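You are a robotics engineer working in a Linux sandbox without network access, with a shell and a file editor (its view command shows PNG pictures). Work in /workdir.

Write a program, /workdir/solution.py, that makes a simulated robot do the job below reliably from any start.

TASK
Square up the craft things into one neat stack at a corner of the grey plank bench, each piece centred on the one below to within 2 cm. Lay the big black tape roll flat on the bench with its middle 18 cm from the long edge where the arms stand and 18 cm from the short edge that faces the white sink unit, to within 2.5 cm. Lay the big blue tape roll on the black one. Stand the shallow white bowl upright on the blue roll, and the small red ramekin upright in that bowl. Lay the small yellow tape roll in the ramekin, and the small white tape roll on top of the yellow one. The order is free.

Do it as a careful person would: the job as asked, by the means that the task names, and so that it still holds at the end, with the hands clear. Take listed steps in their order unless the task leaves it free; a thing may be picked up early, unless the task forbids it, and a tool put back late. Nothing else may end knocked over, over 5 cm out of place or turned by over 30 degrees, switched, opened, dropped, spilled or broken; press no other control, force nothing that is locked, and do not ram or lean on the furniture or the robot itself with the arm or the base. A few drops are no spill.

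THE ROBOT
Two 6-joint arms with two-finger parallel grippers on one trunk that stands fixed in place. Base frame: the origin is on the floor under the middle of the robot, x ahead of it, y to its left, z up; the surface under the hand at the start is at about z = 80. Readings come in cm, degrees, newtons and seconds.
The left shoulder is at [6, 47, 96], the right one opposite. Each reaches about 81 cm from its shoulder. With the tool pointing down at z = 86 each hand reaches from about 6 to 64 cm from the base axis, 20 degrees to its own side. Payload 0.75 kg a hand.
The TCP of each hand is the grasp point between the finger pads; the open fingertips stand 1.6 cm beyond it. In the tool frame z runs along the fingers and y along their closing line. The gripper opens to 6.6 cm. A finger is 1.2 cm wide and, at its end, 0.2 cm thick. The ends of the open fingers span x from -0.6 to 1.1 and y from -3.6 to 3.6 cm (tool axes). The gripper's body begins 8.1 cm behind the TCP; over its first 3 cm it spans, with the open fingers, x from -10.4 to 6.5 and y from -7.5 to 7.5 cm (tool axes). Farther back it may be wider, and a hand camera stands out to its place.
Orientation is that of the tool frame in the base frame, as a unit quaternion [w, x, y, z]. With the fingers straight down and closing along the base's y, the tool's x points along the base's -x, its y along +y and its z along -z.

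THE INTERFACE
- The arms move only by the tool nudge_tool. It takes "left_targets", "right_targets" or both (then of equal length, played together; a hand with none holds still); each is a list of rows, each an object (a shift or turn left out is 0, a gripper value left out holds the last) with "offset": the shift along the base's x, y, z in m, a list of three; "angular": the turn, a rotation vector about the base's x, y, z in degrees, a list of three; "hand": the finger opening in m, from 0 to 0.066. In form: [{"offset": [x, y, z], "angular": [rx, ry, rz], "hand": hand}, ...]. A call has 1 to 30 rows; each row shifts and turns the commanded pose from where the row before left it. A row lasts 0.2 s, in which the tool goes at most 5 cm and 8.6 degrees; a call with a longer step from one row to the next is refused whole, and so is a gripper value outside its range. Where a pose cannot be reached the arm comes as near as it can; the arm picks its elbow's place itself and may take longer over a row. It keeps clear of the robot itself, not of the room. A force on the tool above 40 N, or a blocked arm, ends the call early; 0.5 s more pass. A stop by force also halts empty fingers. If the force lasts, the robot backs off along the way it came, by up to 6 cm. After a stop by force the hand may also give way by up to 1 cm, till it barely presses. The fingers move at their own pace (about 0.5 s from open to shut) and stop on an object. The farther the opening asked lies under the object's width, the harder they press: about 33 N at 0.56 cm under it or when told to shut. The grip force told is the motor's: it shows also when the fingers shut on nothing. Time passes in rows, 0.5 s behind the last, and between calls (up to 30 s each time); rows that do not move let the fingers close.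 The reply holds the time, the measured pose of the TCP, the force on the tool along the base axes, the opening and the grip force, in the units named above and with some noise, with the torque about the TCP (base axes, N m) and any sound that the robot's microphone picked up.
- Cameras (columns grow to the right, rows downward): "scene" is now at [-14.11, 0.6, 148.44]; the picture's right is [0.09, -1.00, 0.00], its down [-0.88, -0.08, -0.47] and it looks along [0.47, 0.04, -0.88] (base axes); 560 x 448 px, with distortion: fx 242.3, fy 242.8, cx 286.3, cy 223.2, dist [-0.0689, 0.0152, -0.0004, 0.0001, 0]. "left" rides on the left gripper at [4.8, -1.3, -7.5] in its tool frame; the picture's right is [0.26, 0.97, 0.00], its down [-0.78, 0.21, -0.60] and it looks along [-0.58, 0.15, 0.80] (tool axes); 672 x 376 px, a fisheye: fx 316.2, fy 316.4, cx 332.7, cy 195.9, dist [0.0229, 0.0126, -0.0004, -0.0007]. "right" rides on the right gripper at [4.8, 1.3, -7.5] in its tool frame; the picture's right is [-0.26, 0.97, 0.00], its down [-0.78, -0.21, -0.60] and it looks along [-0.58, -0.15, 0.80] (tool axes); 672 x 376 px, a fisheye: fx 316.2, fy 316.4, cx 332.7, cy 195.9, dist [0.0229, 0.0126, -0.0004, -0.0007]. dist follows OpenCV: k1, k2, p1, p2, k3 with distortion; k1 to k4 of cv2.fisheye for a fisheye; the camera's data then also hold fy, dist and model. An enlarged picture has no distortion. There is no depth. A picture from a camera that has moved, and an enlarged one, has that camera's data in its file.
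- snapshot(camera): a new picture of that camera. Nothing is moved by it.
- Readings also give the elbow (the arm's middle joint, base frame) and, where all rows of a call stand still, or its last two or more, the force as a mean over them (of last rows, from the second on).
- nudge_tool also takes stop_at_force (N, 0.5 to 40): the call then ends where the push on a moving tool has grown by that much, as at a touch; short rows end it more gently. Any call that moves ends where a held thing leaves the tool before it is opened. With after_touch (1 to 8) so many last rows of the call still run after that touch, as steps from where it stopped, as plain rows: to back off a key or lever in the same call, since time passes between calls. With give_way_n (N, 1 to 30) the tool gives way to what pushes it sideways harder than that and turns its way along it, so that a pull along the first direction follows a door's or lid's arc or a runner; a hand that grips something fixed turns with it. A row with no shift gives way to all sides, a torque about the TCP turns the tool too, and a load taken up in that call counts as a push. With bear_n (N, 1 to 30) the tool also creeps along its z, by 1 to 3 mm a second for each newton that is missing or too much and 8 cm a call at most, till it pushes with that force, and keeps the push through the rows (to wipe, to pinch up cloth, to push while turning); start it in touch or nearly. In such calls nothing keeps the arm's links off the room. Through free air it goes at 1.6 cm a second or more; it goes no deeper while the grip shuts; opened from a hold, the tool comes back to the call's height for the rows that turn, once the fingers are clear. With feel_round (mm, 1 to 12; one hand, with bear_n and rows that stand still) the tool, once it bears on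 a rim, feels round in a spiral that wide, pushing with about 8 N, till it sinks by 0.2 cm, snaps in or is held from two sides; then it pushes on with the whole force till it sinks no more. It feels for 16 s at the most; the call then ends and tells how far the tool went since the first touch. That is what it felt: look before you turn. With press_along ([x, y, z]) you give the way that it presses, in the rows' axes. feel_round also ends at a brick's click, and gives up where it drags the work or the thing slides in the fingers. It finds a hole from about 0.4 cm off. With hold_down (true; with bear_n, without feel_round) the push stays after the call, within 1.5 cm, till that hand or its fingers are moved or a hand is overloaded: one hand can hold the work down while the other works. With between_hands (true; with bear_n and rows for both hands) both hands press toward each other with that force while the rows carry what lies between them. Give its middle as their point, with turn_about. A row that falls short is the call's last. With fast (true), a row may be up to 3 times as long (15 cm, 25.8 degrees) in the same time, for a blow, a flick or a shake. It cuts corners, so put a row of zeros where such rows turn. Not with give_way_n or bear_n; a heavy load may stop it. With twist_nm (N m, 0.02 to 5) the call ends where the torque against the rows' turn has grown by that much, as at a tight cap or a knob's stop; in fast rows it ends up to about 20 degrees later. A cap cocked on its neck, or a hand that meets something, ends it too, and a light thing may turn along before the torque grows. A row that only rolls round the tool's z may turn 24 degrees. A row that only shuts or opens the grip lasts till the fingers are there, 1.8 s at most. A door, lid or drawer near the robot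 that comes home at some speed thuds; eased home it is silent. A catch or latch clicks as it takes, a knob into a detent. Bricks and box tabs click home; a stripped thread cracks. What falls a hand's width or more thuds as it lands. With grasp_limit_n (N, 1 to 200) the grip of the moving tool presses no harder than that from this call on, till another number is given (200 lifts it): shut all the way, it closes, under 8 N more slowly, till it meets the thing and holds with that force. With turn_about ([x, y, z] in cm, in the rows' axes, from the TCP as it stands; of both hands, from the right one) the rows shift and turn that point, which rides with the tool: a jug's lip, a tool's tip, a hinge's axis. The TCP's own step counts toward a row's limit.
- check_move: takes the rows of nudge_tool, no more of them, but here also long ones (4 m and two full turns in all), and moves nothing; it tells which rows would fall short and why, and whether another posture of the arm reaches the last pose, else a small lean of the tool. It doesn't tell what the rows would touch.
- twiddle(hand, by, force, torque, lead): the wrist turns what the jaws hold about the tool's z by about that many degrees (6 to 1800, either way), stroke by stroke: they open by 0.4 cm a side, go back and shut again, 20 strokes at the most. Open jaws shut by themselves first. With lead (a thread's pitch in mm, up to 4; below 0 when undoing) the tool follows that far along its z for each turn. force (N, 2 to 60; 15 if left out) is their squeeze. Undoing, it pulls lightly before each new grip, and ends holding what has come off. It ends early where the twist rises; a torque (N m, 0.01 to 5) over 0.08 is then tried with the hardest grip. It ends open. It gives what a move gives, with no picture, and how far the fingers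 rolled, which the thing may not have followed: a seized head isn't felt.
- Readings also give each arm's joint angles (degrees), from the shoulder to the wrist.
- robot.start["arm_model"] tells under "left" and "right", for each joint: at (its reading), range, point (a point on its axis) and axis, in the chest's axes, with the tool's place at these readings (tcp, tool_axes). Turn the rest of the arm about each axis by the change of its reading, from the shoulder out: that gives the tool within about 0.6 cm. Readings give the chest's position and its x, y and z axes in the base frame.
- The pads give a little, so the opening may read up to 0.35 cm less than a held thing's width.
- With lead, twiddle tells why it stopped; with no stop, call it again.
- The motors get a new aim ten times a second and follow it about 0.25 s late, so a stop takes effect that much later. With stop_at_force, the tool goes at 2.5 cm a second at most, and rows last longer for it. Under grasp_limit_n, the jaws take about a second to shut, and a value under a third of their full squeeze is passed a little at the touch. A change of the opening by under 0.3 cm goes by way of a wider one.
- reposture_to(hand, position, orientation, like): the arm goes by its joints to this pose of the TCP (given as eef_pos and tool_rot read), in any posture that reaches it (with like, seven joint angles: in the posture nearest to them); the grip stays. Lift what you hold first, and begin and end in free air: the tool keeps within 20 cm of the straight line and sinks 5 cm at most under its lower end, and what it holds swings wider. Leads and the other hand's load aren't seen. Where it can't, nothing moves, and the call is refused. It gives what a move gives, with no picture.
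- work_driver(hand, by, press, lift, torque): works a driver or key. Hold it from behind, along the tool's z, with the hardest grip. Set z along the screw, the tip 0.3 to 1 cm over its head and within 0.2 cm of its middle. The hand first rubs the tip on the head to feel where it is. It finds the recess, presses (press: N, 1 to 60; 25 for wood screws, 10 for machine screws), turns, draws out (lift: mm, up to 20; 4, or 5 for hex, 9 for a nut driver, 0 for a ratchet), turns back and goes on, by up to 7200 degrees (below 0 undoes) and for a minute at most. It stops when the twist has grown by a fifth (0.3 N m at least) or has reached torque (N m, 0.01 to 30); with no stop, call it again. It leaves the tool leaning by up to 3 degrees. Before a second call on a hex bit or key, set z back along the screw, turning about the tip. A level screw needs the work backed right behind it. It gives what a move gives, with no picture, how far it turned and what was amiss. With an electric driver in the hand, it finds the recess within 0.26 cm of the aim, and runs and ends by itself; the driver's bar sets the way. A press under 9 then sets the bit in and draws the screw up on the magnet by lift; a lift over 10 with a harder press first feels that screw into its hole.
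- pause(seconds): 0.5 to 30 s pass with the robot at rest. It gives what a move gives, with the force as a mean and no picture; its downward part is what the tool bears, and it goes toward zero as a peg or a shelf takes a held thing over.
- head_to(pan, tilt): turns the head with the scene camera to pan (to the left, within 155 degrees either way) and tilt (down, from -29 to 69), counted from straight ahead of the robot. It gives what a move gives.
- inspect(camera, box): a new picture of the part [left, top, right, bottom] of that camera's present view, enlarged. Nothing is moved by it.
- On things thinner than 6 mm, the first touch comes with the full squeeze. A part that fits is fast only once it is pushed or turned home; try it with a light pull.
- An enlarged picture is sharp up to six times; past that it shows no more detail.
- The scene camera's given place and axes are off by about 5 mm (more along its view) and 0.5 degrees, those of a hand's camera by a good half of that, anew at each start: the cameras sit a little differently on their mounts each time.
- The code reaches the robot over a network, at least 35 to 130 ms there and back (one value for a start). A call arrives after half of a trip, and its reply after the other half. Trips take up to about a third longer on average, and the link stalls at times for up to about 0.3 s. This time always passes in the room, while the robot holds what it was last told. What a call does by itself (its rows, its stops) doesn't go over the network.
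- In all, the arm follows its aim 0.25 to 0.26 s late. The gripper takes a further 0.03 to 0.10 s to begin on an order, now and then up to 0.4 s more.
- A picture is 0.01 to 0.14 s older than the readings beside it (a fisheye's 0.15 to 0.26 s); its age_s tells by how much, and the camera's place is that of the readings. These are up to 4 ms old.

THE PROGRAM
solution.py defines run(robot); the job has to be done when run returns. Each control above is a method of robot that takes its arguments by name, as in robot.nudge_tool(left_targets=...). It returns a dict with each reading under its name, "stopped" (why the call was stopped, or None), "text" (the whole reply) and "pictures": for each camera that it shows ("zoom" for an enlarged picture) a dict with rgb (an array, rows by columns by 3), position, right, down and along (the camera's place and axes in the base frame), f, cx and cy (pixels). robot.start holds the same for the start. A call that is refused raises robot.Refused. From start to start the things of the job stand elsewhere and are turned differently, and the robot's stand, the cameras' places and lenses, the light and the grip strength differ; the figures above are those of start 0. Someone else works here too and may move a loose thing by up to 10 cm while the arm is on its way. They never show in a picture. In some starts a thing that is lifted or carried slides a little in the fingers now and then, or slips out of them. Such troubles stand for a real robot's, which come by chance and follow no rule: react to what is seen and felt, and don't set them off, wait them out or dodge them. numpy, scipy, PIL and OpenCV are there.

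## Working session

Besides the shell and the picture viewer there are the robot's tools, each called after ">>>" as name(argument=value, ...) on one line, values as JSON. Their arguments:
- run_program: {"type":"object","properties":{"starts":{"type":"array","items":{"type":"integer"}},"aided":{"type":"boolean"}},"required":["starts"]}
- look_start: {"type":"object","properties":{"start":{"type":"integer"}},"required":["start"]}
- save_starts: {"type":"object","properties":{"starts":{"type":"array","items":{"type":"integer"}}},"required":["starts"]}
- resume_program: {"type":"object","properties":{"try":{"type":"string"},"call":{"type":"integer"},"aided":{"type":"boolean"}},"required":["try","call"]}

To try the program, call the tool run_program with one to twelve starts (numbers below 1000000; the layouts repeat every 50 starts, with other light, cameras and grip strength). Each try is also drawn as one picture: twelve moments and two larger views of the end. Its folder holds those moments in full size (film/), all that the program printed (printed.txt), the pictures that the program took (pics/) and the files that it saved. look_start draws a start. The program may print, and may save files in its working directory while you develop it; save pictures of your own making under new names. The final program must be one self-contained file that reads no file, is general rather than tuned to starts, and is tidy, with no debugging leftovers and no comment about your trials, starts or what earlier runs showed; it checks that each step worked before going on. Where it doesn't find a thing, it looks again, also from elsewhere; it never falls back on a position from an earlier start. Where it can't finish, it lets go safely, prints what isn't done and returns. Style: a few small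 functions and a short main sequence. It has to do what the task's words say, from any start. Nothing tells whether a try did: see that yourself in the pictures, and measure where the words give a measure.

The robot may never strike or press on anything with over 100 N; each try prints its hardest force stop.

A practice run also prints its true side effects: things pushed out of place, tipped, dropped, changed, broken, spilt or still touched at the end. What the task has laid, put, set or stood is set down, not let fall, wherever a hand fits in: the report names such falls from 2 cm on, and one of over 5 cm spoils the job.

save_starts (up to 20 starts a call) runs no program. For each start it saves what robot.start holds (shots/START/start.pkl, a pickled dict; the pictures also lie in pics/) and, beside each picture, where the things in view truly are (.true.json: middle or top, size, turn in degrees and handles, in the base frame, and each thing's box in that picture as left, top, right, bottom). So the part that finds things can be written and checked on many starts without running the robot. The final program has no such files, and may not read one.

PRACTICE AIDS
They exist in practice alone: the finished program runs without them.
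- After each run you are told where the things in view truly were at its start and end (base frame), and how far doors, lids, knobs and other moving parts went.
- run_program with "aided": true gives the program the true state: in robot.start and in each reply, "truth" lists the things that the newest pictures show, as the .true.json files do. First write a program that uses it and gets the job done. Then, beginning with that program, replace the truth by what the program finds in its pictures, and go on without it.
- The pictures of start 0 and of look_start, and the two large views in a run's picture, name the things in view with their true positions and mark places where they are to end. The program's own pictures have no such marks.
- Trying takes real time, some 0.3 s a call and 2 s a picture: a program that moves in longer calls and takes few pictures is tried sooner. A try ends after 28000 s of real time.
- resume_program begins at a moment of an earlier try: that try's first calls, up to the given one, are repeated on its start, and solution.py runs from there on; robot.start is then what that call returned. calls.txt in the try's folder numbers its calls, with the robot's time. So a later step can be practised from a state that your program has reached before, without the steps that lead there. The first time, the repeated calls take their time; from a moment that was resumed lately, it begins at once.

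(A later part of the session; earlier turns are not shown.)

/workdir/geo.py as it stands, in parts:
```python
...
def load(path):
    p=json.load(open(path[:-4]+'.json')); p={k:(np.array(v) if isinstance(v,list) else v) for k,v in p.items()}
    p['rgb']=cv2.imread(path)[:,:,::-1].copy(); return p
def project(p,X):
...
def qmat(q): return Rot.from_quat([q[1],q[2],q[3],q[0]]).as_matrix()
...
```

View /workdir/m.png

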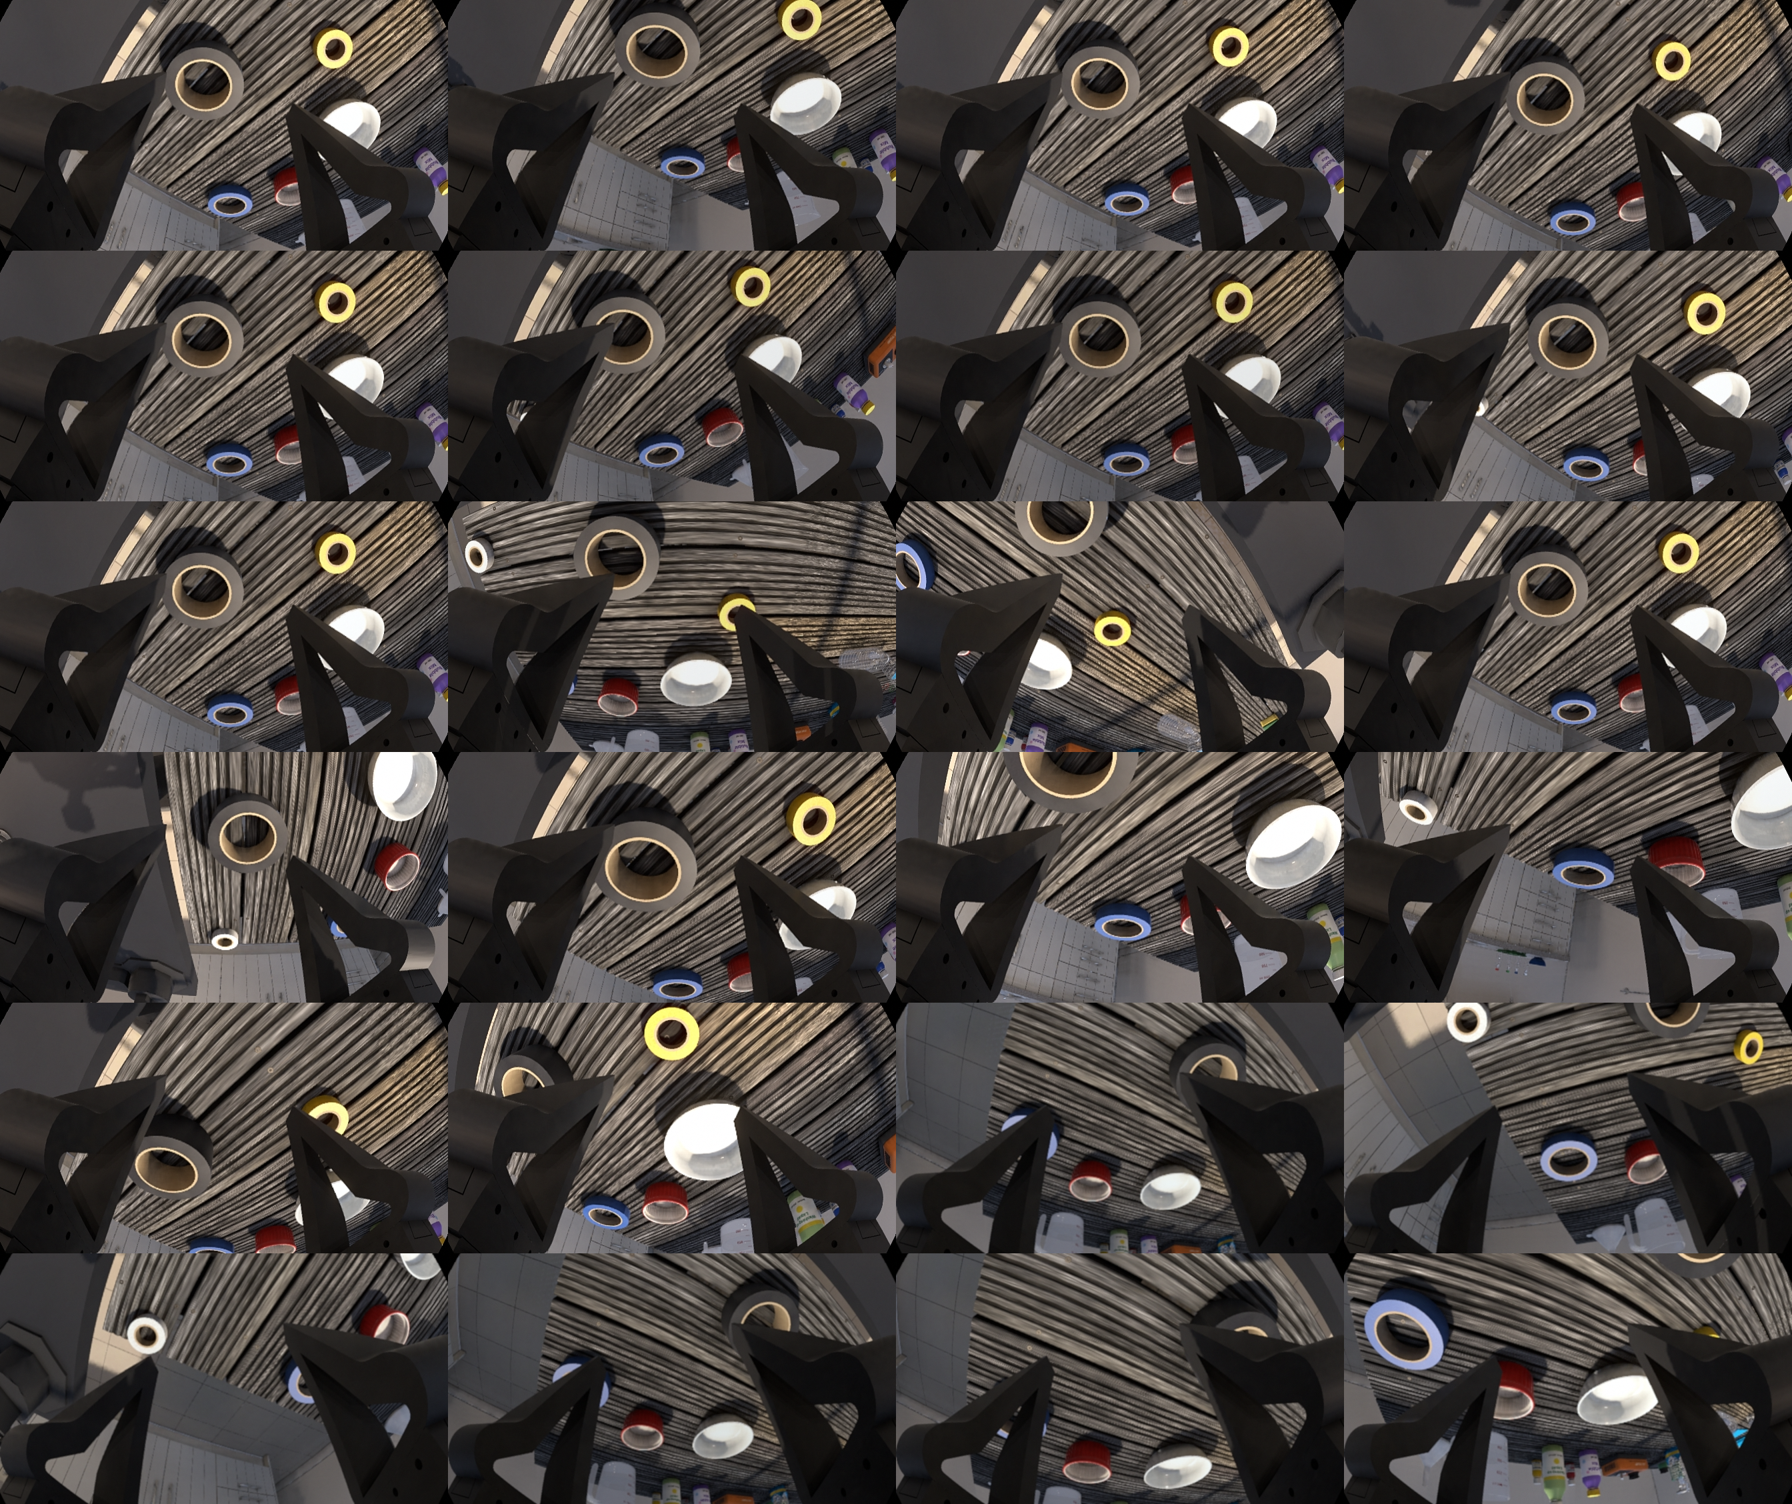

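```bash
cd /workdir && cat > vis.py <<'EOF'
import numpy as np, cv2
from scipy.spatial.transform import Rotation as Rot
from scipy.spatial import ConvexHull
from geo import project, qmat
UP=np.array([0,0,1.])
LUM=(.33,.34,.33); DARK=(-.33,-.34,-.33)
# radius, depth, colour step inside-outside, part
EDGES={
 'black':[(4.07,0,(1.2,.3,-.9),0),(3.78,0,DARK,0),(5.72,0,LUM,1)],
 'blue':[(4.07,0,(1,0,-1),0),(3.8,0,DARK,0),(5.6,0,(-.4,.2,.9),0),(5.6,2.5,(-1,0,1),1)],
 'bowl':[(6.95,.05,LUM,0)],
 'ramekin':[(4.2,.0,(-.5,.7,.5),0),(4.42,.25,(1.5,-1,-.5),-1)],
 'yellow':[(3.1,0,(.5,.5,0),0),(2.02,0,(0,-1.5,.8),0),(1.7,0,DARK,0),(3.1,1.9,(.5,.5,-1),1)],
 'white':[(3.1,0,LUM,0),(2.02,0,(.3,-.3,-1),0),(1.7,0,DARK,0)],
}
HEIGHT={'black':4.8,'blue':2.5,'bowl':4.3,'ramekin':4.6,'yellow':1.9,'white':1.9}
def sample(img,uv):
    f=uv.reshape(-1,2).astype(np.float32); n=len(f); pad=-n%1024
    f=np.vstack([f,np.zeros((pad,2),np.float32)]).reshape(-1,1024,2)
    o=cv2.remap(img,f[...,0],f[...,1],cv2.INTER_LINEAR)
    return o.reshape(-1,*img.shape[2:])[:n].reshape(*uv.shape[:-1],*img.shape[2:])
def prep(p):
    p['img']=cv2.GaussianBlur(p['rgb'].astype(np.float32),(0,0),0.7)
    p['log']=np.log(p['img']+12)
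    p['free']=np.ones(p['rgb'].shape[:2],np.float32)
    return p
def hide(p,pts,grow=3):
    pts=np.asarray(pts,float); t=np.linspace(0,1,9)[:,None,None]
    m=np.zeros(p['free'].shape,np.uint8)
    for tri in ConvexHull(pts).simplices:
        a=pts[tri]; e=(a*(1-t)+np.roll(a,-1,0)*t).transpose(1,0,2).reshape(-1,3)
        cv2.fillPoly(m,[np.clip(project(p,e),-3000,3000).round().astype(np.int32)],1)
    p['free'][cv2.dilate(m,np.ones((2*grow+1,)*2,np.uint8))>0]=0
def finger(opening,sg,m=0.):
    out=[]
    for z,x0,x1,t in ((1.55+m,-.15,1.05,.2),(-4.2,-1.4,2.4,2.0),(-5.6,-1.8,3.2,2.1)):
        out+=[(x,sg*(opening/2+y),z) for x in (x0-m,x1+m) for y in (-m,t+m)]
    return np.array(out)
def outline(kind,top,up,eye,n=48):
    a=np.arange(n)*2*np.pi/n
    u=np.cross([0,1,0],up); u/=np.linalg.norm(u); v=np.cross(up,u)
    out=np.cos(a)[:,None]*u+np.sin(a)[:,None]*v
    P,O,W,I=[],[],[],[]
    for i,(r,d,w,part) in enumerate(EDGES[kind]):
        q=r*out-d*up; view=eye-top-q; c=(view*out).sum(1)/np.linalg.norm(view,axis=1)
        k=c*part>0.08 if part else np.ones(n,bool)
        P.append(q[k]);O.append(out[k]);W.append(np.tile(w,(k.sum(),1)));I.append(np.full(k.sum(),i))
    return np.vstack(P),np.vstack(O),np.vstack(W),np.hstack(I)
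def score(p,P,O,W,gap):
    a,b=project(p,P-gap*O),project(p,P+gap*O)
    ok=sample(p['free'],b)>.99
    g=np.tanh(4*((sample(p['log'],a)-sample(p['log'],b))*W).sum(-1))
    return (g*ok).sum(-1),ok.sum(-1)
def find_edges(p,P,O,T,W,reach):
    uv=project(p,P); t=project(p,P+.02*T)-uv; n=np.stack([t[:,1],-t[:,0]],1); n/=np.linalg.norm(n,axis=1)[:,None]+1e-12
    n*=np.sign((n*(project(p,P+.02*O)-uv)).sum(1))[:,None]
    s=np.arange(-reach-1,reach+1.01,.5)
    q=uv[:,None]+s[None,:,None]*n[:,None]
    prof=sample(p['img'],q); ok=sample(p['free'],q).min(1)>.99
    g=((prof[:,:-4]-prof[:,4:])*W[:,None]).sum(-1)/(prof.mean((1,2))[:,None]+12); s=s[2:-2]
    j=g.argmax(1); i=np.arange(len(j)); jj=j.clip(1,len(s)-2)
    a,b,c=g[i,jj-1],g[i,jj],g[i,jj+1]
    off=s[jj]+.25*(a-c)/np.minimum(a-2*b+c,-1e-6)
    w=np.clip(b/.12,0,1)*(j==jj)*ok
    return uv+(off*(j==jj))[:,None]*n,n,w,ok
EOF
cat > truepose.py <<'EOF'
import pickle,sys,json
from vis import *
from scipy.optimize import least_squares
NAMES={'duct tape':'black','masking tape':'blue','shallow bowl':'bowl','ramekin':'ramekin'}
def things(truth):
    out={}; sm=[]
    for t in truth:
        if 'centre' not in t: continue
        c=np.array([t['centre'][0],t['centre'][1],t['foot_top_z'][1]])
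        if t['name'] in NAMES: out[NAMES[t['name']]]=c
        elif t['name']=='insulating tape': sm.append(c)
    sm.sort(key=lambda c:c[1]); out['white'],out['yellow']=sm[0],sm[-1]
    return out
def campose(p,T,tcp,R,op):
    prep(p)
    for sg in(1,-1): hide(p,finger(op,sg,.3)@R.T+tcp)
    Ps,Os,Ws,Is=[],[],[],[]
    for n,(k,c) in enumerate(T.items()):
        P,O,W,I=outline(k,c,UP,p['position']); Ps.append(P+c);Os.append(O);Ws.append(W);Is.append(I+10*n)
    P,O,W,I=np.vstack(Ps),np.vstack(Os),np.vstack(Ws),np.hstack(Is); Tn=np.cross(UP,O)
    def tr(X,x,vec=False):  # true world -> nominal frame
        r=Rot.from_rotvec(np.radians(x[3:])).inv()
        return r.apply(X) if vec else r.apply(X-tcp-x[:3])+tcp
    best=np.zeros(6)
    rng=np.random.default_rng(0)
    for sp,sr,gap,N in ((.4,3.,.35,3000),(.3,1.2,.25,1500),(.2,.5,.17,800),(.1,.25,.15,400)):
        C=best+rng.normal(size=(N,6))*[sp,sp,sp,sr,sr,sr]; C[0]=best
        M=Rot.from_rotvec(np.radians(C[:,3:])).as_matrix()
        PP=np.einsum('nij,npi->npj',M,P[None,::3]-tcp-C[:,None,:3])+tcp
        s,_=score(p,PP,O[::3],W[::3],gap); best=C[s.argmax()]
    x=best
    for reach in (5,3,2,2):
        e,n,w,ok=find_edges(p,tr(P,x),tr(O,x,1),tr(Tn,x,1),W,reach)
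        f=lambda x:np.r_[w*((project(p,tr(P,x))-e)*n).sum(1),x[:3]/2,x[3:]/8]
        x=least_squares(f,x,loss='cauchy',f_scale=.6).x
    res=((project(p,tr(P,x))-e)*n).sum(1)
    return x,((abs(res)<1)*w).sum()/ok.sum(),len(set(I[w>.5]//10))
if __name__=='__main__':
  for s in sys.argv[1:]:
    T=things(json.load(open(f'shots/{s}/pics/000_scene.true.json'))['things'])
    for rec in pickle.load(open(f'runs/007_start{s}/log.pkl','rb')):
        if 'pic' not in rec: continue
        r,sd=rec['r'],rec['side']; R=qmat(r[sd+'_tool_rot'])
        x,q,nt=campose(rec['pic'],T,np.array(r[sd+'_eef_pos']),R,6.6)
        print(s,sd,'%-7s'%rec['tag'],'dp',x[:3].round(2),'dr',x[3:].round(1),'tool dp',(x[:3]@R).round(2),'dr',(x[3:]@R).round(1),'q %.2f'%q,nt,np.round(r[sd+'_joint angles']).astype(int)[[0,1,3,4,5,6]])
EOF
python3 truepose.py 0 3
```

```text
0 left a       dp [ 0.3   0.47 -0.15] dr [1.3 1.6 0.4] tool dp [0.2  0.52 0.15] dr [ 0.6  2.  -0.4] q 0.84 5 [54 16 74  1 92  0]
0 left tilt15  dp [ 0.27  0.4  -0.36] dr [1.3 1.5 0.5] tool dp [0.24 0.46 0.3 ] dr [ 0.3  1.9 -0.6] q 0.89 4 [54  5 90  1 72 -1]
0 left tilt0   dp [ 0.29  0.44 -0.15] dr [1.3 1.6 0.4] tool dp [0.18 0.5  0.14] dr [ 0.6  2.  -0.5] q 0.84 5 [54 13 76  1 91 -1]
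0 left tilt-6  dp [ 0.32  0.43 -0.11] dr [1.3 1.6 0.4] tool dp [0.15 0.51 0.12] dr [ 0.6  2.  -0.3] q 0.83 5 [54 18 69  1 99  0]
0 left tilt0   dp [ 0.29  0.45 -0.16] dr [1.3 1.6 0.4] tool dp [0.19 0.5  0.15] dr [ 0.6  2.  -0.4] q 0.84 5 [54 16 74  1 92  0]
0 left roll12  dp [ 0.33  0.49 -0.22] dr [1.5 1.4 0.8] tool dp [0.2  0.5  0.33] dr [ 0.3  2.1 -0.4] q 0.87 5 [ 59  15  75 -11  92   4]
0 left roll0   dp [ 0.3   0.45 -0.15] dr [1.3 1.6 0.4] tool dp [0.18 0.5  0.15] dr [ 0.6  2.  -0.5] q 0.84 5 [54 15 75  1 92  0]
0 left roll-9  dp [ 0.28  0.41 -0.11] dr [1.1 1.8 0.2] tool dp [0.17 0.48 0.03] dr [ 0.8  1.9 -0.5] q 0.83 5 [50 15 75 10 92 -4]
0 left roll0   dp [ 0.29  0.46 -0.16] dr [1.3 1.6 0.4] tool dp [0.2  0.51 0.15] dr [ 0.6  2.  -0.5] q 0.83 5 [53 15 75  1 92 -1]
0 left yaw45   dp [ 0.32  0.61 -0.16] dr [1.3 1.5 0.5] tool dp [-0.23  0.65  0.16] dr [-1.   1.7 -0.5] q 0.78 4 [54 15 75  0 91 45]
0 left yaw90   dp [ 0.26  0.67 -0.17] dr [1.6 1.5 0.5] tool dp [-0.6   0.39  0.19] dr [-2.1  0.3 -0.4] q 0.77 4 [54 15 75 -1 91 90]
0 left yaw0    dp [ 0.31  0.43 -0.16] dr [1.3 1.6 0.4] tool dp [0.17 0.5  0.15] dr [ 0.6  2.  -0.4] q 0.83 5 [54 15 75  1 91  0]
0 left yaw-45  dp [ 0.13  0.34 -0.16] dr [1.3 1.6 0.5] tool dp [0.36 0.08 0.16] dr [ 1.8  1.1 -0.5] q 0.90 3 [ 54  15  74   1  93 -46]
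0 left pos     dp [ 0.3   0.48 -0.16] dr [1.3 1.5 0.7] tool dp [0.22 0.52 0.14] dr [ 0.5  2.  -0.7] q 0.85 5 [54 15 89  1 75 -1]
0 left pos     dp [ 0.32  0.53 -0.25] dr [1.2 1.7 0.6] tool dp [0.29 0.57 0.17] dr [ 0.5  1.9 -0.7] q 0.83 4 [50 25 77  2 64 -5]
0 left pos     dp [ 0.49  0.57 -0.39] dr [1.1 1.7 0.5] tool dp [0.35 0.73 0.24] dr [ 0.4  1.9 -0.8] q 0.84 4 [51 25 80  4 45 -6]
0 left pos     dp [ 0.28  0.47 -0.15] dr [0.8 1.9 0.7] tool dp [0.22 0.51 0.14] dr [ 1.1  1.8 -0.7] q 0.99 3 [ 48   3 108   1  70  -6]
0 left pos     dp [ 0.36  0.21 -0.05] dr [0.8 2.5 0.4] tool dp [-0.04  0.42  0.04] dr [ 1.6  2.1 -0.4] q 0.76 4 [ 32  21  75   1  84 -22]
0 right a       dp [ 0.25 -0.32  0.83] dr [ 1.   2.6 -0.5] tool dp [ 0.09 -0.38 -0.84] dr [-2.7  0.9  0.5] q 0.87 4 [50 20 67  1 94  0]
0 right yaw-45  dp [-0.31  0.14  0.35] dr [ 0.9  0.9 -0.5] tool dp [ 0.3   0.17 -0.35] dr [-1.   0.8  0.5] q 0.75 5 [50 20 67  0 93 45]
0 right yaw-90  dp [-0.21  0.08  0.4 ] dr [ 1.4  0.6 -0.4] tool dp [ 0.21 -0.07 -0.4 ] dr [-0.7  1.4  0.4] q 0.87 2 [50 20 67  0 93 90]
0 right yaw0    dp [ 0.21 -0.34  0.79] dr [ 1.1  2.5 -0.4] tool dp [ 0.13 -0.37 -0.79] dr [-2.6  0.8  0.4] q 0.86 4 [50 20 67  1 94  0]
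0 right pos     dp [-0.07 -0.33  0.74] dr [ 1.1  2.3 -0.6] tool dp [ 0.29 -0.15 -0.75] dr [-2.5  0.7  0.6] q 0.86 4 [50 21 81  1 78  0]
0 right pos     dp [-0.4  -0.27  0.28] dr [ 1.   1.  -0.6] tool dp [ 0.38  0.14 -0.38] dr [-1.2 -0.1  0.9] q 0.94 4 [47 38 56  2 72 -3]
0 right pos     dp [-0.05 -0.42 -0.14] dr [ 1.5  1.4 -0.2] tool dp [ 0.38 -0.23 -0.06] dr [-1.7 -0.3  1.2] q 0.74 2 [44 41 55  5 56 -9]
0 right pos     dp [-0.12 -0.37  0.34] dr [ 1.8  2.  -0.9] tool dp [ 0.37 -0.14 -0.34] dr [-2.7 -0.1  0.8] q 0.84 3 [ 44   9 101   1  71  -6]
0 right pos     dp [-0.17 -0.01  0.33] dr [ 0.5  1.4 -0.5] tool dp [ 0.12  0.13 -0.32] dr [-1.4  0.5  0.5] q 0.82 3 [ 34  35  53   1  93 -16]
3 left a       dp [-0.54 -0.33  0.53] dr [-1.   0.1 -2.5] tool dp [-0.   -0.64 -0.52] dr [ 0.5 -0.8  2.5] q 0.87 5 [59 25 57  1 98  0]
3 left tilt15  dp [-0.52 -0.28  0.56] dr [-0.7 -0.5 -2.3] tool dp [-0.1  -0.6  -0.54] dr [ 0.4 -0.8  2.3] q 0.88 4 [59 15 76  1 76 -1]
3 left tilt0   dp [-0.54 -0.3   0.52] dr [-1.   0.  -2.5] tool dp [ 0.01 -0.63 -0.51] dr [ 0.5 -0.8  2.5] q 0.86 5 [59 25 58  1 97 -1]
3 left tilt-6  dp [-0.55 -0.34  0.46] dr [-1.1  0.2 -2.5] tool dp [ 0.04 -0.65 -0.44] dr [ 0.5 -0.8  2.6] q 0.85 5 [ 59  31  48   1 107   0]
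3 left tilt0   dp [-0.55 -0.33  0.49] dr [-1.   0.1 -2.5] tool dp [ 0.01 -0.65 -0.47] dr [ 0.5 -0.8  2.5] q 0.86 5 [59 28 56  1 98  0]
3 left roll12  dp [-0.63 -0.34  0.39] dr [-0.5  0.5 -2.4] tool dp [ 0.04 -0.62 -0.51] dr [ 0.6 -0.7  2.4] q 0.84 5 [ 64  27  57 -11  98   3]
3 left roll0   dp [-0.53 -0.35  0.5 ] dr [-1.   0.1 -2.5] tool dp [-0.02 -0.64 -0.49] dr [ 0.5 -0.8  2.5] q 0.87 5 [59 27 57  1 97  0]
3 left roll-9  dp [-0.46 -0.29  0.6 ] dr [-1.4 -0.2 -2.4] tool dp [-0.   -0.64 -0.49] dr [ 0.5 -0.9  2.6] q 0.88 4 [55 27 57 10 98 -3]
3 left roll0   dp [-0.54 -0.33  0.5 ] dr [-1.1  0.1 -2.5] tool dp [ 0.01 -0.64 -0.48] dr [ 0.5 -0.8  2.5] q 0.87 5 [59 27 57  1 98 -1]
3 left yaw45   dp [-0.24 -0.58  0.71] dr [-0.7  0.6 -2.5] tool dp [ 0.1  -0.62 -0.71] dr [0.7 0.4 2.5] q 0.75 5 [59 26 58  0 96 45]
3 left yaw90   dp [-0.11 -0.56  0.58] dr [-0.7  0.4 -2.5] tool dp [ 0.37 -0.42 -0.59] dr [0.4 0.6 2.5] q 0.83 4 [59 26 58  0 96 90]
3 left yaw0    dp [-0.54 -0.33  0.51] dr [-1.   0.1 -2.5] tool dp [ 0.01 -0.64 -0.49] dr [ 0.5 -0.8  2.5] q 0.87 5 [59 26 58  1 98  0]
3 left yaw-45  dp [-0.43 -0.04  0.58] dr [-1.1  0.3 -2.5] tool dp [-0.15 -0.43 -0.57] dr [ 0.1 -1.1  2.5] q 0.75 4 [ 59  26  56   1  99 -45]
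3 left pos     dp [-0.5  -0.41  0.5 ] dr [-1.   0.  -2.2] tool dp [-0.09 -0.65 -0.48] dr [ 0.5 -0.8  2.3] q 0.89 5 [59 26 74  1 81 -1]
3 left pos     dp [-0.5  -0.22  0.53] dr [-0.7 -0.7 -2.2] tool dp [-0.06 -0.55 -0.52] dr [ 0.4 -0.9  2.2] q 0.93 3 [55 35 60  3 71 -5]
3 left pos     dp [-0.41 -0.06  0.6 ] dr [-0.3 -1.1 -1.9] tool dp [-0.16 -0.4  -0.59] dr [ 0.2 -0.8  2.1] q 0.90 4 [55 35 64  4 52 -7]
3 left pos     dp [-0.46 -0.5   0.55] dr [-1.  -0.2 -2.1] tool dp [-0.18 -0.67 -0.54] dr [ 0.3 -0.9  2.1] q 1.00 4 [55 12 96  1 73 -5]
3 left pos     dp [-0.4  -0.2   0.46] dr [-1.2 -0.2 -2.3] tool dp [ 0.03 -0.46 -0.45] dr [ 0.4 -1.1  2.4] q 0.83 5 [ 39  29  63   1  89 -21]
3 right a       dp [1.07 0.03 0.64] dr [ 1.7  0.7 -0.6] tool dp [-0.78 -0.73 -0.65] dr [-1.8 -0.7  0.6] q 0.63 3 [45  8 83  1 89  0]
3 right yaw-45  dp [ 0.1   0.64 -0.01] dr [ 1.4 -1.4 -1.6] tool dp [-0.1   0.64  0.01] dr [-1.4 -1.5  1.6] q 0.78 5 [45  8 83  0 89 45]
3 right yaw-90  dp [ 0.01  0.32 -0.11] dr [ 1.8 -1.8 -1.4] tool dp [0.22 0.24 0.11] dr [-2.5 -0.1  1.4] q 0.71 4 [46  8 83  0 89 90]
3 right yaw0    dp [0.99 0.13 0.62] dr [ 1.7  0.5 -0.5] tool dp [-0.8  -0.6  -0.62] dr [-1.6 -0.9  0.5] q 0.64 3 [45  8 83  1 89  0]
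3 right pos     dp [1.3  0.37 0.15] dr [ 1.8  0.3 -0.4] tool dp [-1.18 -0.66 -0.15] dr [-1.5 -1.1  0.4] q 0.68 3 [45 11 96  1 73  0]
3 right pos     dp [-0.09  0.56  0.21] dr [ 1.6 -0.9 -1.4] tool dp [-0.38  0.46 -0.11] dr [-0.2 -1.8  1.5] q 0.86 4 [43 26 76  2 64 -3]
3 right pos     dp [-0.1   0.53  0.36] dr [ 1.7 -0.6 -1.3] tool dp [-0.44  0.44 -0.16] dr [-0.  -1.7  1.5] q 0.73 4 [40 29 76  4 47 -8]
3 right pos     dp [0.14 0.62 0.56] dr [ 1.  -0.3 -1.5] tool dp [-0.54  0.35 -0.56] dr [-0.5 -1.   1.5] q 0.75 4 [ 38   0 112   1  68  -8]
3 right pos     dp [0.14 0.68 0.02] dr [ 0.  -1.3 -1.5] tool dp [-0.58  0.38 -0.02] dr [ 0.9 -0.9  1.5] q 0.79 3 [ 28  25  70   1  85 -18]
```

```bash
cd /workdir && cat > reach.py <<'EOF'
import json,numpy as np
from truepose import things
S={'L':np.array([6,47.]),'R':np.array([6,-47.])}
for s in range(50):
    tr=json.load(open(f'shots/{s}/pics/000_scene.true.json'))['things']
    T=things(tr); b=[t for t in tr if t['name']=='bench top'][0]['top']
    g=np.array([b[0]-42.5+18,b[1]-80+18]); T['goal']=np.r_[g,0]
    print(s,g,' '.join('%s %.0f/%.0f'%(k[:5],*[np.linalg.norm(c[:2]-S[a]) for a in 'LR']) for k,c in T.items()),'| to goal',' '.join('%.0f'%np.linalg.norm(c[:2]-g) for k,c in T.items() if k!='goal'))
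EOF
python3 reach.py
cat > solution.py <<'EOF'
import numpy as np, pickle
from scipy.spatial.transform import Rotation as Rot
def qmat(q): return Rot.from_quat([q[1],q[2],q[3],q[0]])
DOWN=Rot.from_matrix(np.diag([-1.,1,-1]))
def pose(yaw,tilt=0,roll=0): return Rot.from_euler('z',yaw,degrees=True)*Rot.from_euler('y',-tilt,degrees=True)*Rot.from_euler('x',roll,degrees=True)*DOWN
class Arm:
    def __init__(s,robot,side):
        s.robot,s.side=robot,side; s.r=robot.start
    def rel(s,d,rv=(0,0,0),tag='',hand=None,still=1,step=3.0,**kw):
        d=np.array(d,float); rv=np.array(rv,float)
        n=int(max(1,np.ceil(np.linalg.norm(d)/step),np.ceil(np.linalg.norm(rv)/8)))
        rows=[{'offset':list(d/n/100),'angular':list(rv/n)} for _ in range(n)]+[{'offset':[0,0,0]}]*still
        if hand is not None: rows[0]['hand']=hand
        s.r=r=s.robot.nudge_tool(**{s.side+'_targets':rows},**kw)
        print(tag,d.round(2),r['stopped'],'t',r['t'],'p',r[s.side+'_eef_pos'],r[s.side+'_joint angles'],r[s.side+'_force'],'|F| %.0f'%np.linalg.norm(r[s.side+'_force']),[l for l in r['text'].split('\n') if ':' not in l or not l.startswith(('left_','right_','chest','head','t:','left joints','right joints'))])
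    def go(s,p,R,tag='',**kw):
        s.rel(np.array(p)-s.r[s.side+'_eef_pos'],np.degrees((R*qmat(s.r[s.side+'_tool_rot']).inv()).as_rotvec()),tag,**kw)
def run(robot):
    L,R=Arm(robot,'left'),Arm(robot,'right')
    L.go([25,45,112],DOWN,'park')
    R.go([55,-47,96],pose(0),'a')
    for i in range(7): R.rel([2,0,0],tag='out')
    for i in range(2): R.rel([0,0,-2],tag='down')
    for i in range(2): R.rel([0,0,2],tag='up')
    R.rel([-10,0,0],tag='in')
    R.go([67,-47,90],pose(0,30),'b')
    for i in range(3): R.rel([2,0,0],tag='out'); R.rel([0,0,-4],tag='down'); R.rel([0,0,4],tag='up')
    R.go([44,-12,100],pose(40),'c')
    R.go([44,-12,85],pose(40),'c',hand=0.03)
    R.rel([0,0,-1],tag='down')
    R.rel([0,0,-4],tag='touch',step=.3,stop_at_force=6)
    R.rel([0,0,0],tag='rest')
    for i in range(5): R.rel([0,0,-.2],tag='press')
    for i in range(10): R.rel([0,0,.3],tag='lift')
    R.rel([0,0,-4],tag='touch',step=.3,stop_at_force=6)
    R.rel([0,0,-4],tag='touch',step=.3,stop_at_force=6)
    R.rel([0,0,4],tag='up')
    R.rel([0,0,-2],tag='down')
    R.rel([0,0,-4],tag='touch',step=.15,stop_at_force=4)
    R.rel([0,0,10],tag='up')
EOF
```

```text
0 [ 38. -10.] black 51/58 blue 85/54 bowl 52/85 ramek 74/67 white 76/35 yello 34/77 goal 65/49 | to goal 15 21 37 21 15 36
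1 [38.  0.] black 55/64 blue 78/63 bowl 55/85 ramek 72/77 white 68/47 yello 32/70 goal 57/57 | to goal 8 22 28 26 12 25
2 [ 38. -25.] black 64/38 blue 101/61 bowl 66/73 ramek 94/69 white 88/32 yello 52/58 goal 79/39 | to goal 16 29 36 33 11 29
3 [ 38. -15.] black 56/52 blue 88/57 bowl 64/76 ramek 80/70 white 80/28 yello 48/73 goal 70/45 | to goal 14 22 31 26 18 31
4 [38.  0.] black 45/68 blue 76/61 bowl 62/92 ramek 67/73 white 69/46 yello 30/81 goal 57/57 | to goal 14 20 36 20 14 31
5 [43. -5.] black 44/62 blue 87/63 bowl 70/91 ramek 71/75 white 75/47 yello 29/83 goal 64/56 | to goal 20 24 35 20 14 39
6 [ 38. -25.] black 72/35 blue 100/56 bowl 60/68 ramek 91/70 white 90/25 yello 52/53 goal 79/39 | to goal 10 26 33 32 16 27
7 [38.  0.] black 43/68 blue 75/59 bowl 51/92 ramek 65/69 white 66/40 yello 39/83 goal 57/57 | to goal 15 19 35 16 17 28
8 [38.  0.] black 48/72 blue 76/60 bowl 44/92 ramek 61/81 white 66/43 yello 27/78 goal 57/57 | to goal 16 20 37 25 14 31
9 [ 38. -10.] black 52/59 blue 88/65 bowl 59/84 ramek 67/67 white 73/32 yello 34/83 goal 65/49 | to goal 14 28 35 18 17 41
10 [38. -5.] black 41/65 blue 76/58 bowl 66/88 ramek 70/72 white 74/43 yello 43/86 goal 61/53 | to goal 20 17 36 22 14 35
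11 [38. -5.] black 50/64 blue 86/69 bowl 49/85 ramek 69/81 white 80/54 yello 36/79 goal 61/53 | to goal 14 30 33 30 19 32
12 [ 38. -10.] black 59/46 blue 84/55 bowl 59/78 ramek 75/67 white 79/41 yello 35/73 goal 65/49 | to goal 10 21 30 21 15 33Traceback (most recent call last):
  File "/workdir/reach.py", line 6, in <module>
    T=things(tr); b=[t for t in tr if t['name']=='bench top'][0]['top']
                    ~~~~~~~~~~~~~~~~~~~~~~~~~~~~~~~~~~~~~~~~~^^^
IndexError: list index out of range
```

>>> run_program(starts=[0], aided=true)

```text
start 0: the program ran to its end; ended at 69 s after 50 calls; force stops 0; side effects: none; picture: runs/008_start0/film.png
truly, at the start (base frame, cm): duct tape middle [33.2, 4.2, 82.4], turned 131.0 degrees; bench top top [62.5, 52.0, 80.0], turned -90.0 degrees; masking tape middle [54.5, -22.4, 81.2], turned -2.0 degrees; shallow bowl middle [53.2, 24.1, 82.2], turned -1.0 degrees; ramekin middle [58.7, -5.5, 82.3], turned -38.0 degrees; dish top [53.2, 24.1, 80.5], turned -1.0 degrees; insulating tape middle [32.9, 25.5, 80.9], turned 161.0 degrees; ramekin top [58.7, -5.5, 80.8], turned -38.0 degrees; insulating tape middle [33.1, -24.1, 80.9], turned -68.0 degrees
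truly, at the end (base frame, cm): duct tape middle [33.2, 4.2, 82.4], turned 131.0 degrees; bench top top [62.5, 52.0, 80.0], turned -90.0 degrees; masking tape middle [54.5, -22.4, 81.2], turned -2.0 degrees; shallow bowl middle [53.2, 24.1, 82.2], turned -1.0 degrees; ramekin middle [58.7, -5.5, 82.3], turned -38.0 degrees; dish top [53.2, 24.1, 80.5], turned -1.0 degrees; insulating tape middle [32.9, 25.5, 80.9], turned 161.0 degrees; insulating tape middle [33.1, -24.1, 80.9], turned -68.0 degrees; whole plastic bottle middle [55.7, 59.9, 83.1], turned 180.0 degrees
 74.0, -0.1, 63.7, 2.8] [-2.5, -0.7, -1.9] |F| 3 []
lift [0.  0.  0.3] None t 54.2 p [43.89, -12.1, 81.55] [42.7, 41.6, 0.0, 74.0, -0.1, 64.1, 2.8] [-3.3, -1.8, -3.1] |F| 5 []
lift [0.  0.  0.3] None t 55.2 p [43.81, -12.17, 81.59] [42.7, 41.6, 0.0, 74.0, -0.1, 64.5, 2.8] [-4.4, -4.2, -4.9] |F| 8 []
lift [0.  0.  0.3] None t 56.3 p [43.71, -12.23, 81.6] [42.7, 41.5, 0.0, 73.9, -0.1, 64.9, 2.8] [-5.9, -4.1, -5.7] |F| 9 []
lift [0.  0.  0.3] None t 57.3 p [43.66, -12.31, 81.66] [42.7, 41.5, 0.0, 73.9, -0.1, 65.4, 2.8] [-4.6, -3.9, -6.6] |F| 9 []
lift [0.  0.  0.3] None t 58.3 p [43.65, -12.32, 81.79] [42.7, 41.5, 0.0, 73.7, -0.1, 65.7, 2.8] [-4.7, -4.0, -9.0] |F| 11 []
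lift [0.  0.  0.3] None t 59.4 p [43.65, -12.33, 81.92] [42.7, 41.5, 0.0, 73.5, -0.1, 66.2, 2.8] [-3.5, -3.3, -8.4] |F| 10 []
touch [ 0.  0. -4.] stopped in row 3 (right hand): the force on the tool changed by as much as was asked; the commanded pose now lies on the row's line, as far along as the tool got t 60.6 p [43.66, -12.28, 81.97] [42.7, 41.4, 0.0, 73.4, 0.0, 66.1, 2.8] [-4.8, -3.7, -0.9] |F| 6 ["stopped in row 3 (right hand): the force on the tool changed by as much as was asked; the commanded pose now lies on the row's line, as far along as the tool got"]
touch [ 0.  0. -4.] stopped in row 4 (right hand): the force on the tool changed by as much as was asked; the commanded pose now lies on the row's line, as far along as the tool got t 62.2 p [43.76, -12.25, 81.93] [42.7, 41.5, 0.0, 73.4, -0.1, 65.8, 2.8] [-2.2, -2.6, -0.7] |F| 3 ["stopped in row 4 (right hand): the force on the tool changed by as much as was asked; the commanded pose now lies on the row's line, as far along as the tool got"]
up [0. 0. 4.] None t 63.5 p [43.32, -12.63, 84.46] [42.7, 39.7, 0.0, 71.6, -0.1, 71.5, 2.8] [-3.6, -2.3, -8.1] |F| 9 []
down [ 0.  0. -2.] None t 64.5 p [43.8, -12.22, 84.3] [42.7, 39.7, 0.0, 71.9, -0.1, 69.2, 2.8] [8.0, 9.5, 3.0] |F| 13 []
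touch [ 0.  0. -4.] stopped in row 9 (right hand): the force on the tool changed by as much as was asked; the commanded pose now lies on the row's line, as far along as the tool got t 67.0 p [43.9, -12.09, 83.64] [42.7, 40.1, 0.0, 72.5, 0.0, 67.6, 2.8] [-3.0, -2.0, -1.9] |F| 4 ["stopped in row 9 (right hand): the force on the tool changed by as much as was asked; the commanded pose now lies on the row's line, as far along as the tool got"]
up [ 0.  0. 10.] None t 68.7 p [43.9, -12.03, 92.29] [42.7, 36.3, 0.0, 62.2, 0.0, 83.4, 2.7] [-4.2, -2.7, -9.1] |F| 10 []
```

```bash
cd /workdir && cat $(ls -d runs/* | tail -1)/printed.txt | cut -c1-330
```

```text
park [-9.3  36.36  8.61] None t 3.5 p [25.29, 44.96, 112.71] [5.4, -29.4, 0.0, 104.7, 0.6, 104.9, 5.6] [8.2, -2.4, 3.7] |F| 9 []
a [ 23.85 -30.11 -13.25] None t 7.1 p [54.48, -47.02, 95.82] [-0.3, 27.0, 0.0, 71.1, 0.7, 82.4, -0.3] [-21.6, 1.4, -5.1] |F| 22 []
out [2. 0. 0.] None t 8.2 p [56.48, -47.06, 95.75] [-0.3, 31.5, 0.0, 63.7, 0.7, 85.2, -0.3] [-25.0, 0.5, -5.4] |F| 26 []
out [2. 0. 0.] None t 9.2 p [58.6, -47.07, 95.73] [-0.3, 36.8, 0.0, 54.6, 0.7, 89.0, -0.3] [-27.4, 0.5, -6.9] |F| 28 []
out [2. 0. 0.] None t 10.3 p [60.65, -47.09, 95.75] [-0.3, 43.2, 0.0, 43.2, 0.7, 94.1, -0.4] [-32.3, 1.2, -7.4] |F| 33 []
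out [2. 0. 0.] None t 11.4 p [62.73, -47.11, 95.67] [-0.4, 53.4, 0.0, 24.1, 0.7, 103.1, -0.3] [-30.9, -0.2, -7.6] |F| 32 []
out [2. 0. 0.] None t 12.2 p [63.1, -47.12, 95.67] [-0.4, 57.4, 0.0, 16.1, 0.7, 107.0, -0.3] [-16.0, 0.4, -3.1] |F| 16 ['right hand out of reach, approached as far as the arm can: row 1 (row 1: the arm is stretched; short by 1.7 cm and 0.0 degrees)']
out [2. 0. 0.] None t 13.0 p [63.11, -47.12, 95.68] [-0.4, 57.5, 0.0, 15.9, 0.7, 107.0, -0.3] [-14.9, 0.3, -2.5] |F| 15 ['right hand out of reach, approached as far as the arm can: row 1 (row 1: the arm is stretched; short by 2.0 cm and 0.0 degrees)']
out [2. 0. 0.] None t 13.9 p [63.12, -47.12, 95.69] [-0.4, 57.5, 0.0, 15.9, 0.7, 107.0, -0.3] [-13.5, -0.7, -2.7] |F| 14 ['right hand out of reach, approached as far as the arm can: row 1 (row 1: the arm is stretched; short by 2.0 cm and 0.0 degrees)']
down [ 0.  0. -2.] None t 14.9 p [63.01, -47.11, 91.55] [-0.4, 55.4, 0.0, 28.1, 0.7, 99.0, -0.3] [38.5, 0.6, 4.6] |F| 39 []
down [ 0.  0. -2.] None t 15.9 p [62.89, -47.12, 89.58] [-0.4, 54.1, 0.0, 34.5, 0.7, 93.9, -0.2] [40.1, -0.7, 2.8] |F| 40 []
up [0. 0. 2.] None t 16.9 p [62.96, -47.12, 92.3] [-0.4, 53.9, 0.0, 29.6, 0.7, 98.3, -0.3] [-20.4, 0.5, -8.9] |F| 22 []
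up [0. 0. 2.] None t 18.0 p [63.03, -47.11, 95.51] [-0.4, 56.2, 0.0, 18.9, 0.7, 105.5, -0.2] [-22.1, 0.7, -3.6] |F| 22 []
in [-10.   0.   0.] None t 19.7 p [53.14, -47.05, 94.61] [-0.4, 25.8, 0.0, 75.5, 0.7, 80.6, -0.4] [23.3, 1.3, 2.1] |F| 23 []
b [13.86  0.05 -4.61] None t 21.6 p [66.46, -47.16, 90.96] [-0.2, 34.1, 0.0, 74.1, 0.2, 41.1, -0.6] [-20.8, -0.9, 0.2] |F| 21 []
out [2. 0. 0.] None t 22.6 p [68.62, -47.15, 90.93] [-0.2, 38.4, 0.0, 66.6, 0.2, 43.8, -0.6] [-24.8, -0.4, -1.9] |F| 25 []
down [ 0.  0. -4.] None t 23.9 p [68.92, -47.13, 87.48] [-0.1, 41.2, 0.0, 68.7, 0.2, 38.5, -0.6] [7.1, -1.2, 5.7] |F| 9 []
up [0. 0. 4.] None t 25.4 p [68.33, -47.06, 88.24] [-0.1, 40.9, 0.0, 66.7, 0.2, 43.7, -0.6] [-4.6, 0.0, -9.1] |F| 10 []
out [2. 0. 0.] None t 26.4 p [70.54, -47.06, 90.7] [-0.1, 43.1, 0.0, 58.5, 0.2, 47.3, -0.6] [-27.9, 0.0, -3.1] |F| 28 []
down [ 0.  0. -4.] None t 27.7 p [70.85, -47.07, 87.37] [-0.1, 45.5, 0.0, 60.8, 0.2, 42.1, -0.6] [7.0, 0.4, 6.6] |F| 10 []
up [0. 0. 4.] None t 29.0 p [70.51, -47.07, 88.49] [-0.1, 45.5, 0.0, 57.8, 0.2, 47.6, -0.6] [-10.3, -0.1, -8.0] |F| 13 []
out [2. 0. 0.] None t 30.0 p [72.76, -47.06, 90.78] [-0.1, 49.2, 0.0, 46.9, 0.3, 52.8, -0.6] [-32.0, 0.6, -3.5] |F| 32 []
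down [ 0.  0. -4.] None t 31.2 p [72.83, -47.08, 87.34] [-0.1, 50.8, 0.0, 50.7, 0.2, 47.0, -0.6] [4.7, -0.7, 6.0] |F| 8 []
up [0. 0. 4.] None t 32.5 p [72.62, -47.06, 89.05] [-0.1, 50.8, 0.0, 46.8, 0.3, 52.8, -0.6] [-17.4, 0.4, -6.3] |F| 19 []
c [-28.62  35.06  10.95] None t 36.5 p [44.37, -12.1, 101.99] [42.3, 33.5, 0.0, 48.4, -0.2, 96.3, 2.5] [-20.6, -20.1, -11.6] |F| 31 []
c [ -0.37   0.1  -16.99] None t 38.5 p [44.0, -12.04, 85.58] [42.7, 38.2, 0.0, 71.9, -0.2, 69.2, 2.8] [5.1, 3.3, 5.7] |F| 8 []
down [ 0.  0. -1.] None t 39.6 p [44.0, -12.02, 84.58] [42.7, 38.9, 0.0, 72.7, -0.2, 67.7, 2.8] [5.2, 4.3, 5.7] |F| 9 []
touch [ 0.  0. -4.] stopped in row 13 (right hand): the force on the tool changed by as much as was asked; the commanded pose now lies on the row's line, as far along as the tool got t 42.9 p [44.0, -11.99, 81.51] [42.7, 41.6, 0.0, 74.1, -0.2, 63.6, 2.9] [-4.7, -4.2, 0.5] |F| 6 ["stopped in row 13 (right hand): the force on the 
rest [0. 0. 0.] None t 43.9 p [43.99, -11.98, 81.52] [42.7, 41.6, 0.0, 74.0, -0.2, 63.7, 2.9] [-3.4, -2.0, -0.7] |F| 4 []
press [ 0.   0.  -0.2] None t 44.9 p [44.0, -11.98, 81.52] [42.7, 41.6, 0.0, 74.0, -0.2, 63.7, 2.9] [-2.0, -0.6, 1.6] |F| 3 []
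press [ 0.   0.  -0.2] None t 46.0 p [44.01, -11.98, 81.51] [42.7, 41.6, 0.0, 74.0, -0.2, 63.6, 2.9] [-0.8, -0.9, 4.1] |F| 4 []
press [ 0.   0.  -0.2] None t 47.0 p [44.01, -11.98, 81.51] [42.7, 41.6, 0.0, 74.0, -0.2, 63.6, 2.9] [-0.8, -0.3, 7.0] |F| 7 []
press [ 0.   0.  -0.2] None t 48.0 p [44.02, -11.97, 81.51] [42.7, 41.6, 0.0, 74.0, -0.2, 63.6, 2.9] [-0.1, -0.3, 10.2] |F| 10 []
press [ 0.   0.  -0.2] None t 49.1 p [44.03, -11.97, 81.5] [42.7, 41.6, 0.0, 74.1, -0.2, 63.5, 2.9] [-0.7, -0.4, 12.7] |F| 13 []
lift [0.  0.  0.3] None t 50.1 p [44.02, -11.97, 81.5] [42.7, 41.6, 0.0, 74.1, -0.1, 63.5, 2.9] [-2.4, -2.9, 8.8] |F| 10 []
lift [0.  0.  0.3] None t 51.1 p [44.02, -11.97, 81.51] [42.7, 41.6, 0.0, 74.1, -0.1, 63.5, 2.9] [-4.4, -3.6, 4.2] |F| 7 []
lift [0.  0.  0.3] None t 52.2 p [44.01, -11.98, 81.52] [42.7, 41.6, 0.0, 74.1, -0.1, 63.6, 2.9] [-5.5, -5.3, -0.4] |F| 8 []
lift [0.  0.  0.3] None t 53.2 p [43.98, -12.01, 81.52] [42.7, 41.6, 0.0, 74.0, -0.1, 63.7, 2.8] [-2.5, -0.7, -1.9] |F| 3 []
lift [0.  0.  0.3] None t 54.2 p [43.89, -12.1, 81.55] [42.7, 41.6, 0.0, 74.0, -0.1, 64.1, 2.8] [-3.3, -1.8, -3.1] |F| 5 []
lift [0.  0.  0.3] None t 55.2 p [43.81, -12.17, 81.59] [42.7, 41.6, 0.0, 74.0, -0.1, 64.5, 2.8] [-4.4, -4.2, -4.9] |F| 8 []
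lift [0.  0.  0.3] None t 56.3 p [43.71, -12.23, 81.6] [42.7, 41.5, 0.0, 73.9, -0.1, 64.9, 2.8] [-5.9, -4.1, -5.7] |F| 9 []
lift [0.  0.  0.3] None t 57.3 p [43.66, -12.31, 81.66] [42.7, 41.5, 0.0, 73.9, -0.1, 65.4, 2.8] [-4.6, -3.9, -6.6] |F| 9 []
lift [0.  0.  0.3] None t 58.3 p [43.65, -12.32, 81.79] [42.7, 41.5, 0.0, 73.7, -0.1, 65.7, 2.8] [-4.7, -4.0, -9.0] |F| 11 []
lift [0.  0.  0.3] None t 59.4 p [43.65, -12.33, 81.92] [42.7, 41.5, 0.0, 73.5, -0.1, 66.2, 2.8] [-3.5, -3.3, -8.4] |F| 10 []
touch [ 0.  0. -4.] stopped in row 3 (right hand): the force on the tool changed by as much as was asked; the commanded pose now lies on the row's line, as far along as the tool got t 60.6 p [43.66, -12.28, 81.97] [42.7, 41.4, 0.0, 73.4, 0.0, 66.1, 2.8] [-4.8, -3.7, -0.9] |F| 6 ["stopped in row 3 (right hand): the force on the t
touch [ 0.  0. -4.] stopped in row 4 (right hand): the force on the tool changed by as much as was asked; the commanded pose now lies on the row's line, as far along as the tool got t 62.2 p [43.76, -12.25, 81.93] [42.7, 41.5, 0.0, 73.4, -0.1, 65.8, 2.8] [-2.2, -2.6, -0.7] |F| 3 ["stopped in row 4 (right hand): the force on the 
up [0. 0. 4.] None t 63.5 p [43.32, -12.63, 84.46] [42.7, 39.7, 0.0, 71.6, -0.1, 71.5, 2.8] [-3.6, -2.3, -8.1] |F| 9 []
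down [ 0.  0. -2.] None t 64.5 p [43.8, -12.22, 84.3] [42.7, 39.7, 0.0, 71.9, -0.1, 69.2, 2.8] [8.0, 9.5, 3.0] |F| 13 []
touch [ 0.  0. -4.] stopped in row 9 (right hand): the force on the tool changed by as much as was asked; the commanded pose now lies on the row's line, as far along as the tool got t 67.0 p [43.9, -12.09, 83.64] [42.7, 40.1, 0.0, 72.5, 0.0, 67.6, 2.8] [-3.0, -2.0, -1.9] |F| 4 ["stopped in row 9 (right hand): the force on the to
up [ 0.  0. 10.] None t 68.7 p [43.9, -12.03, 92.29] [42.7, 36.3, 0.0, 62.2, 0.0, 83.4, 2.7] [-4.2, -2.7, -9.1] |F| 10 []
```

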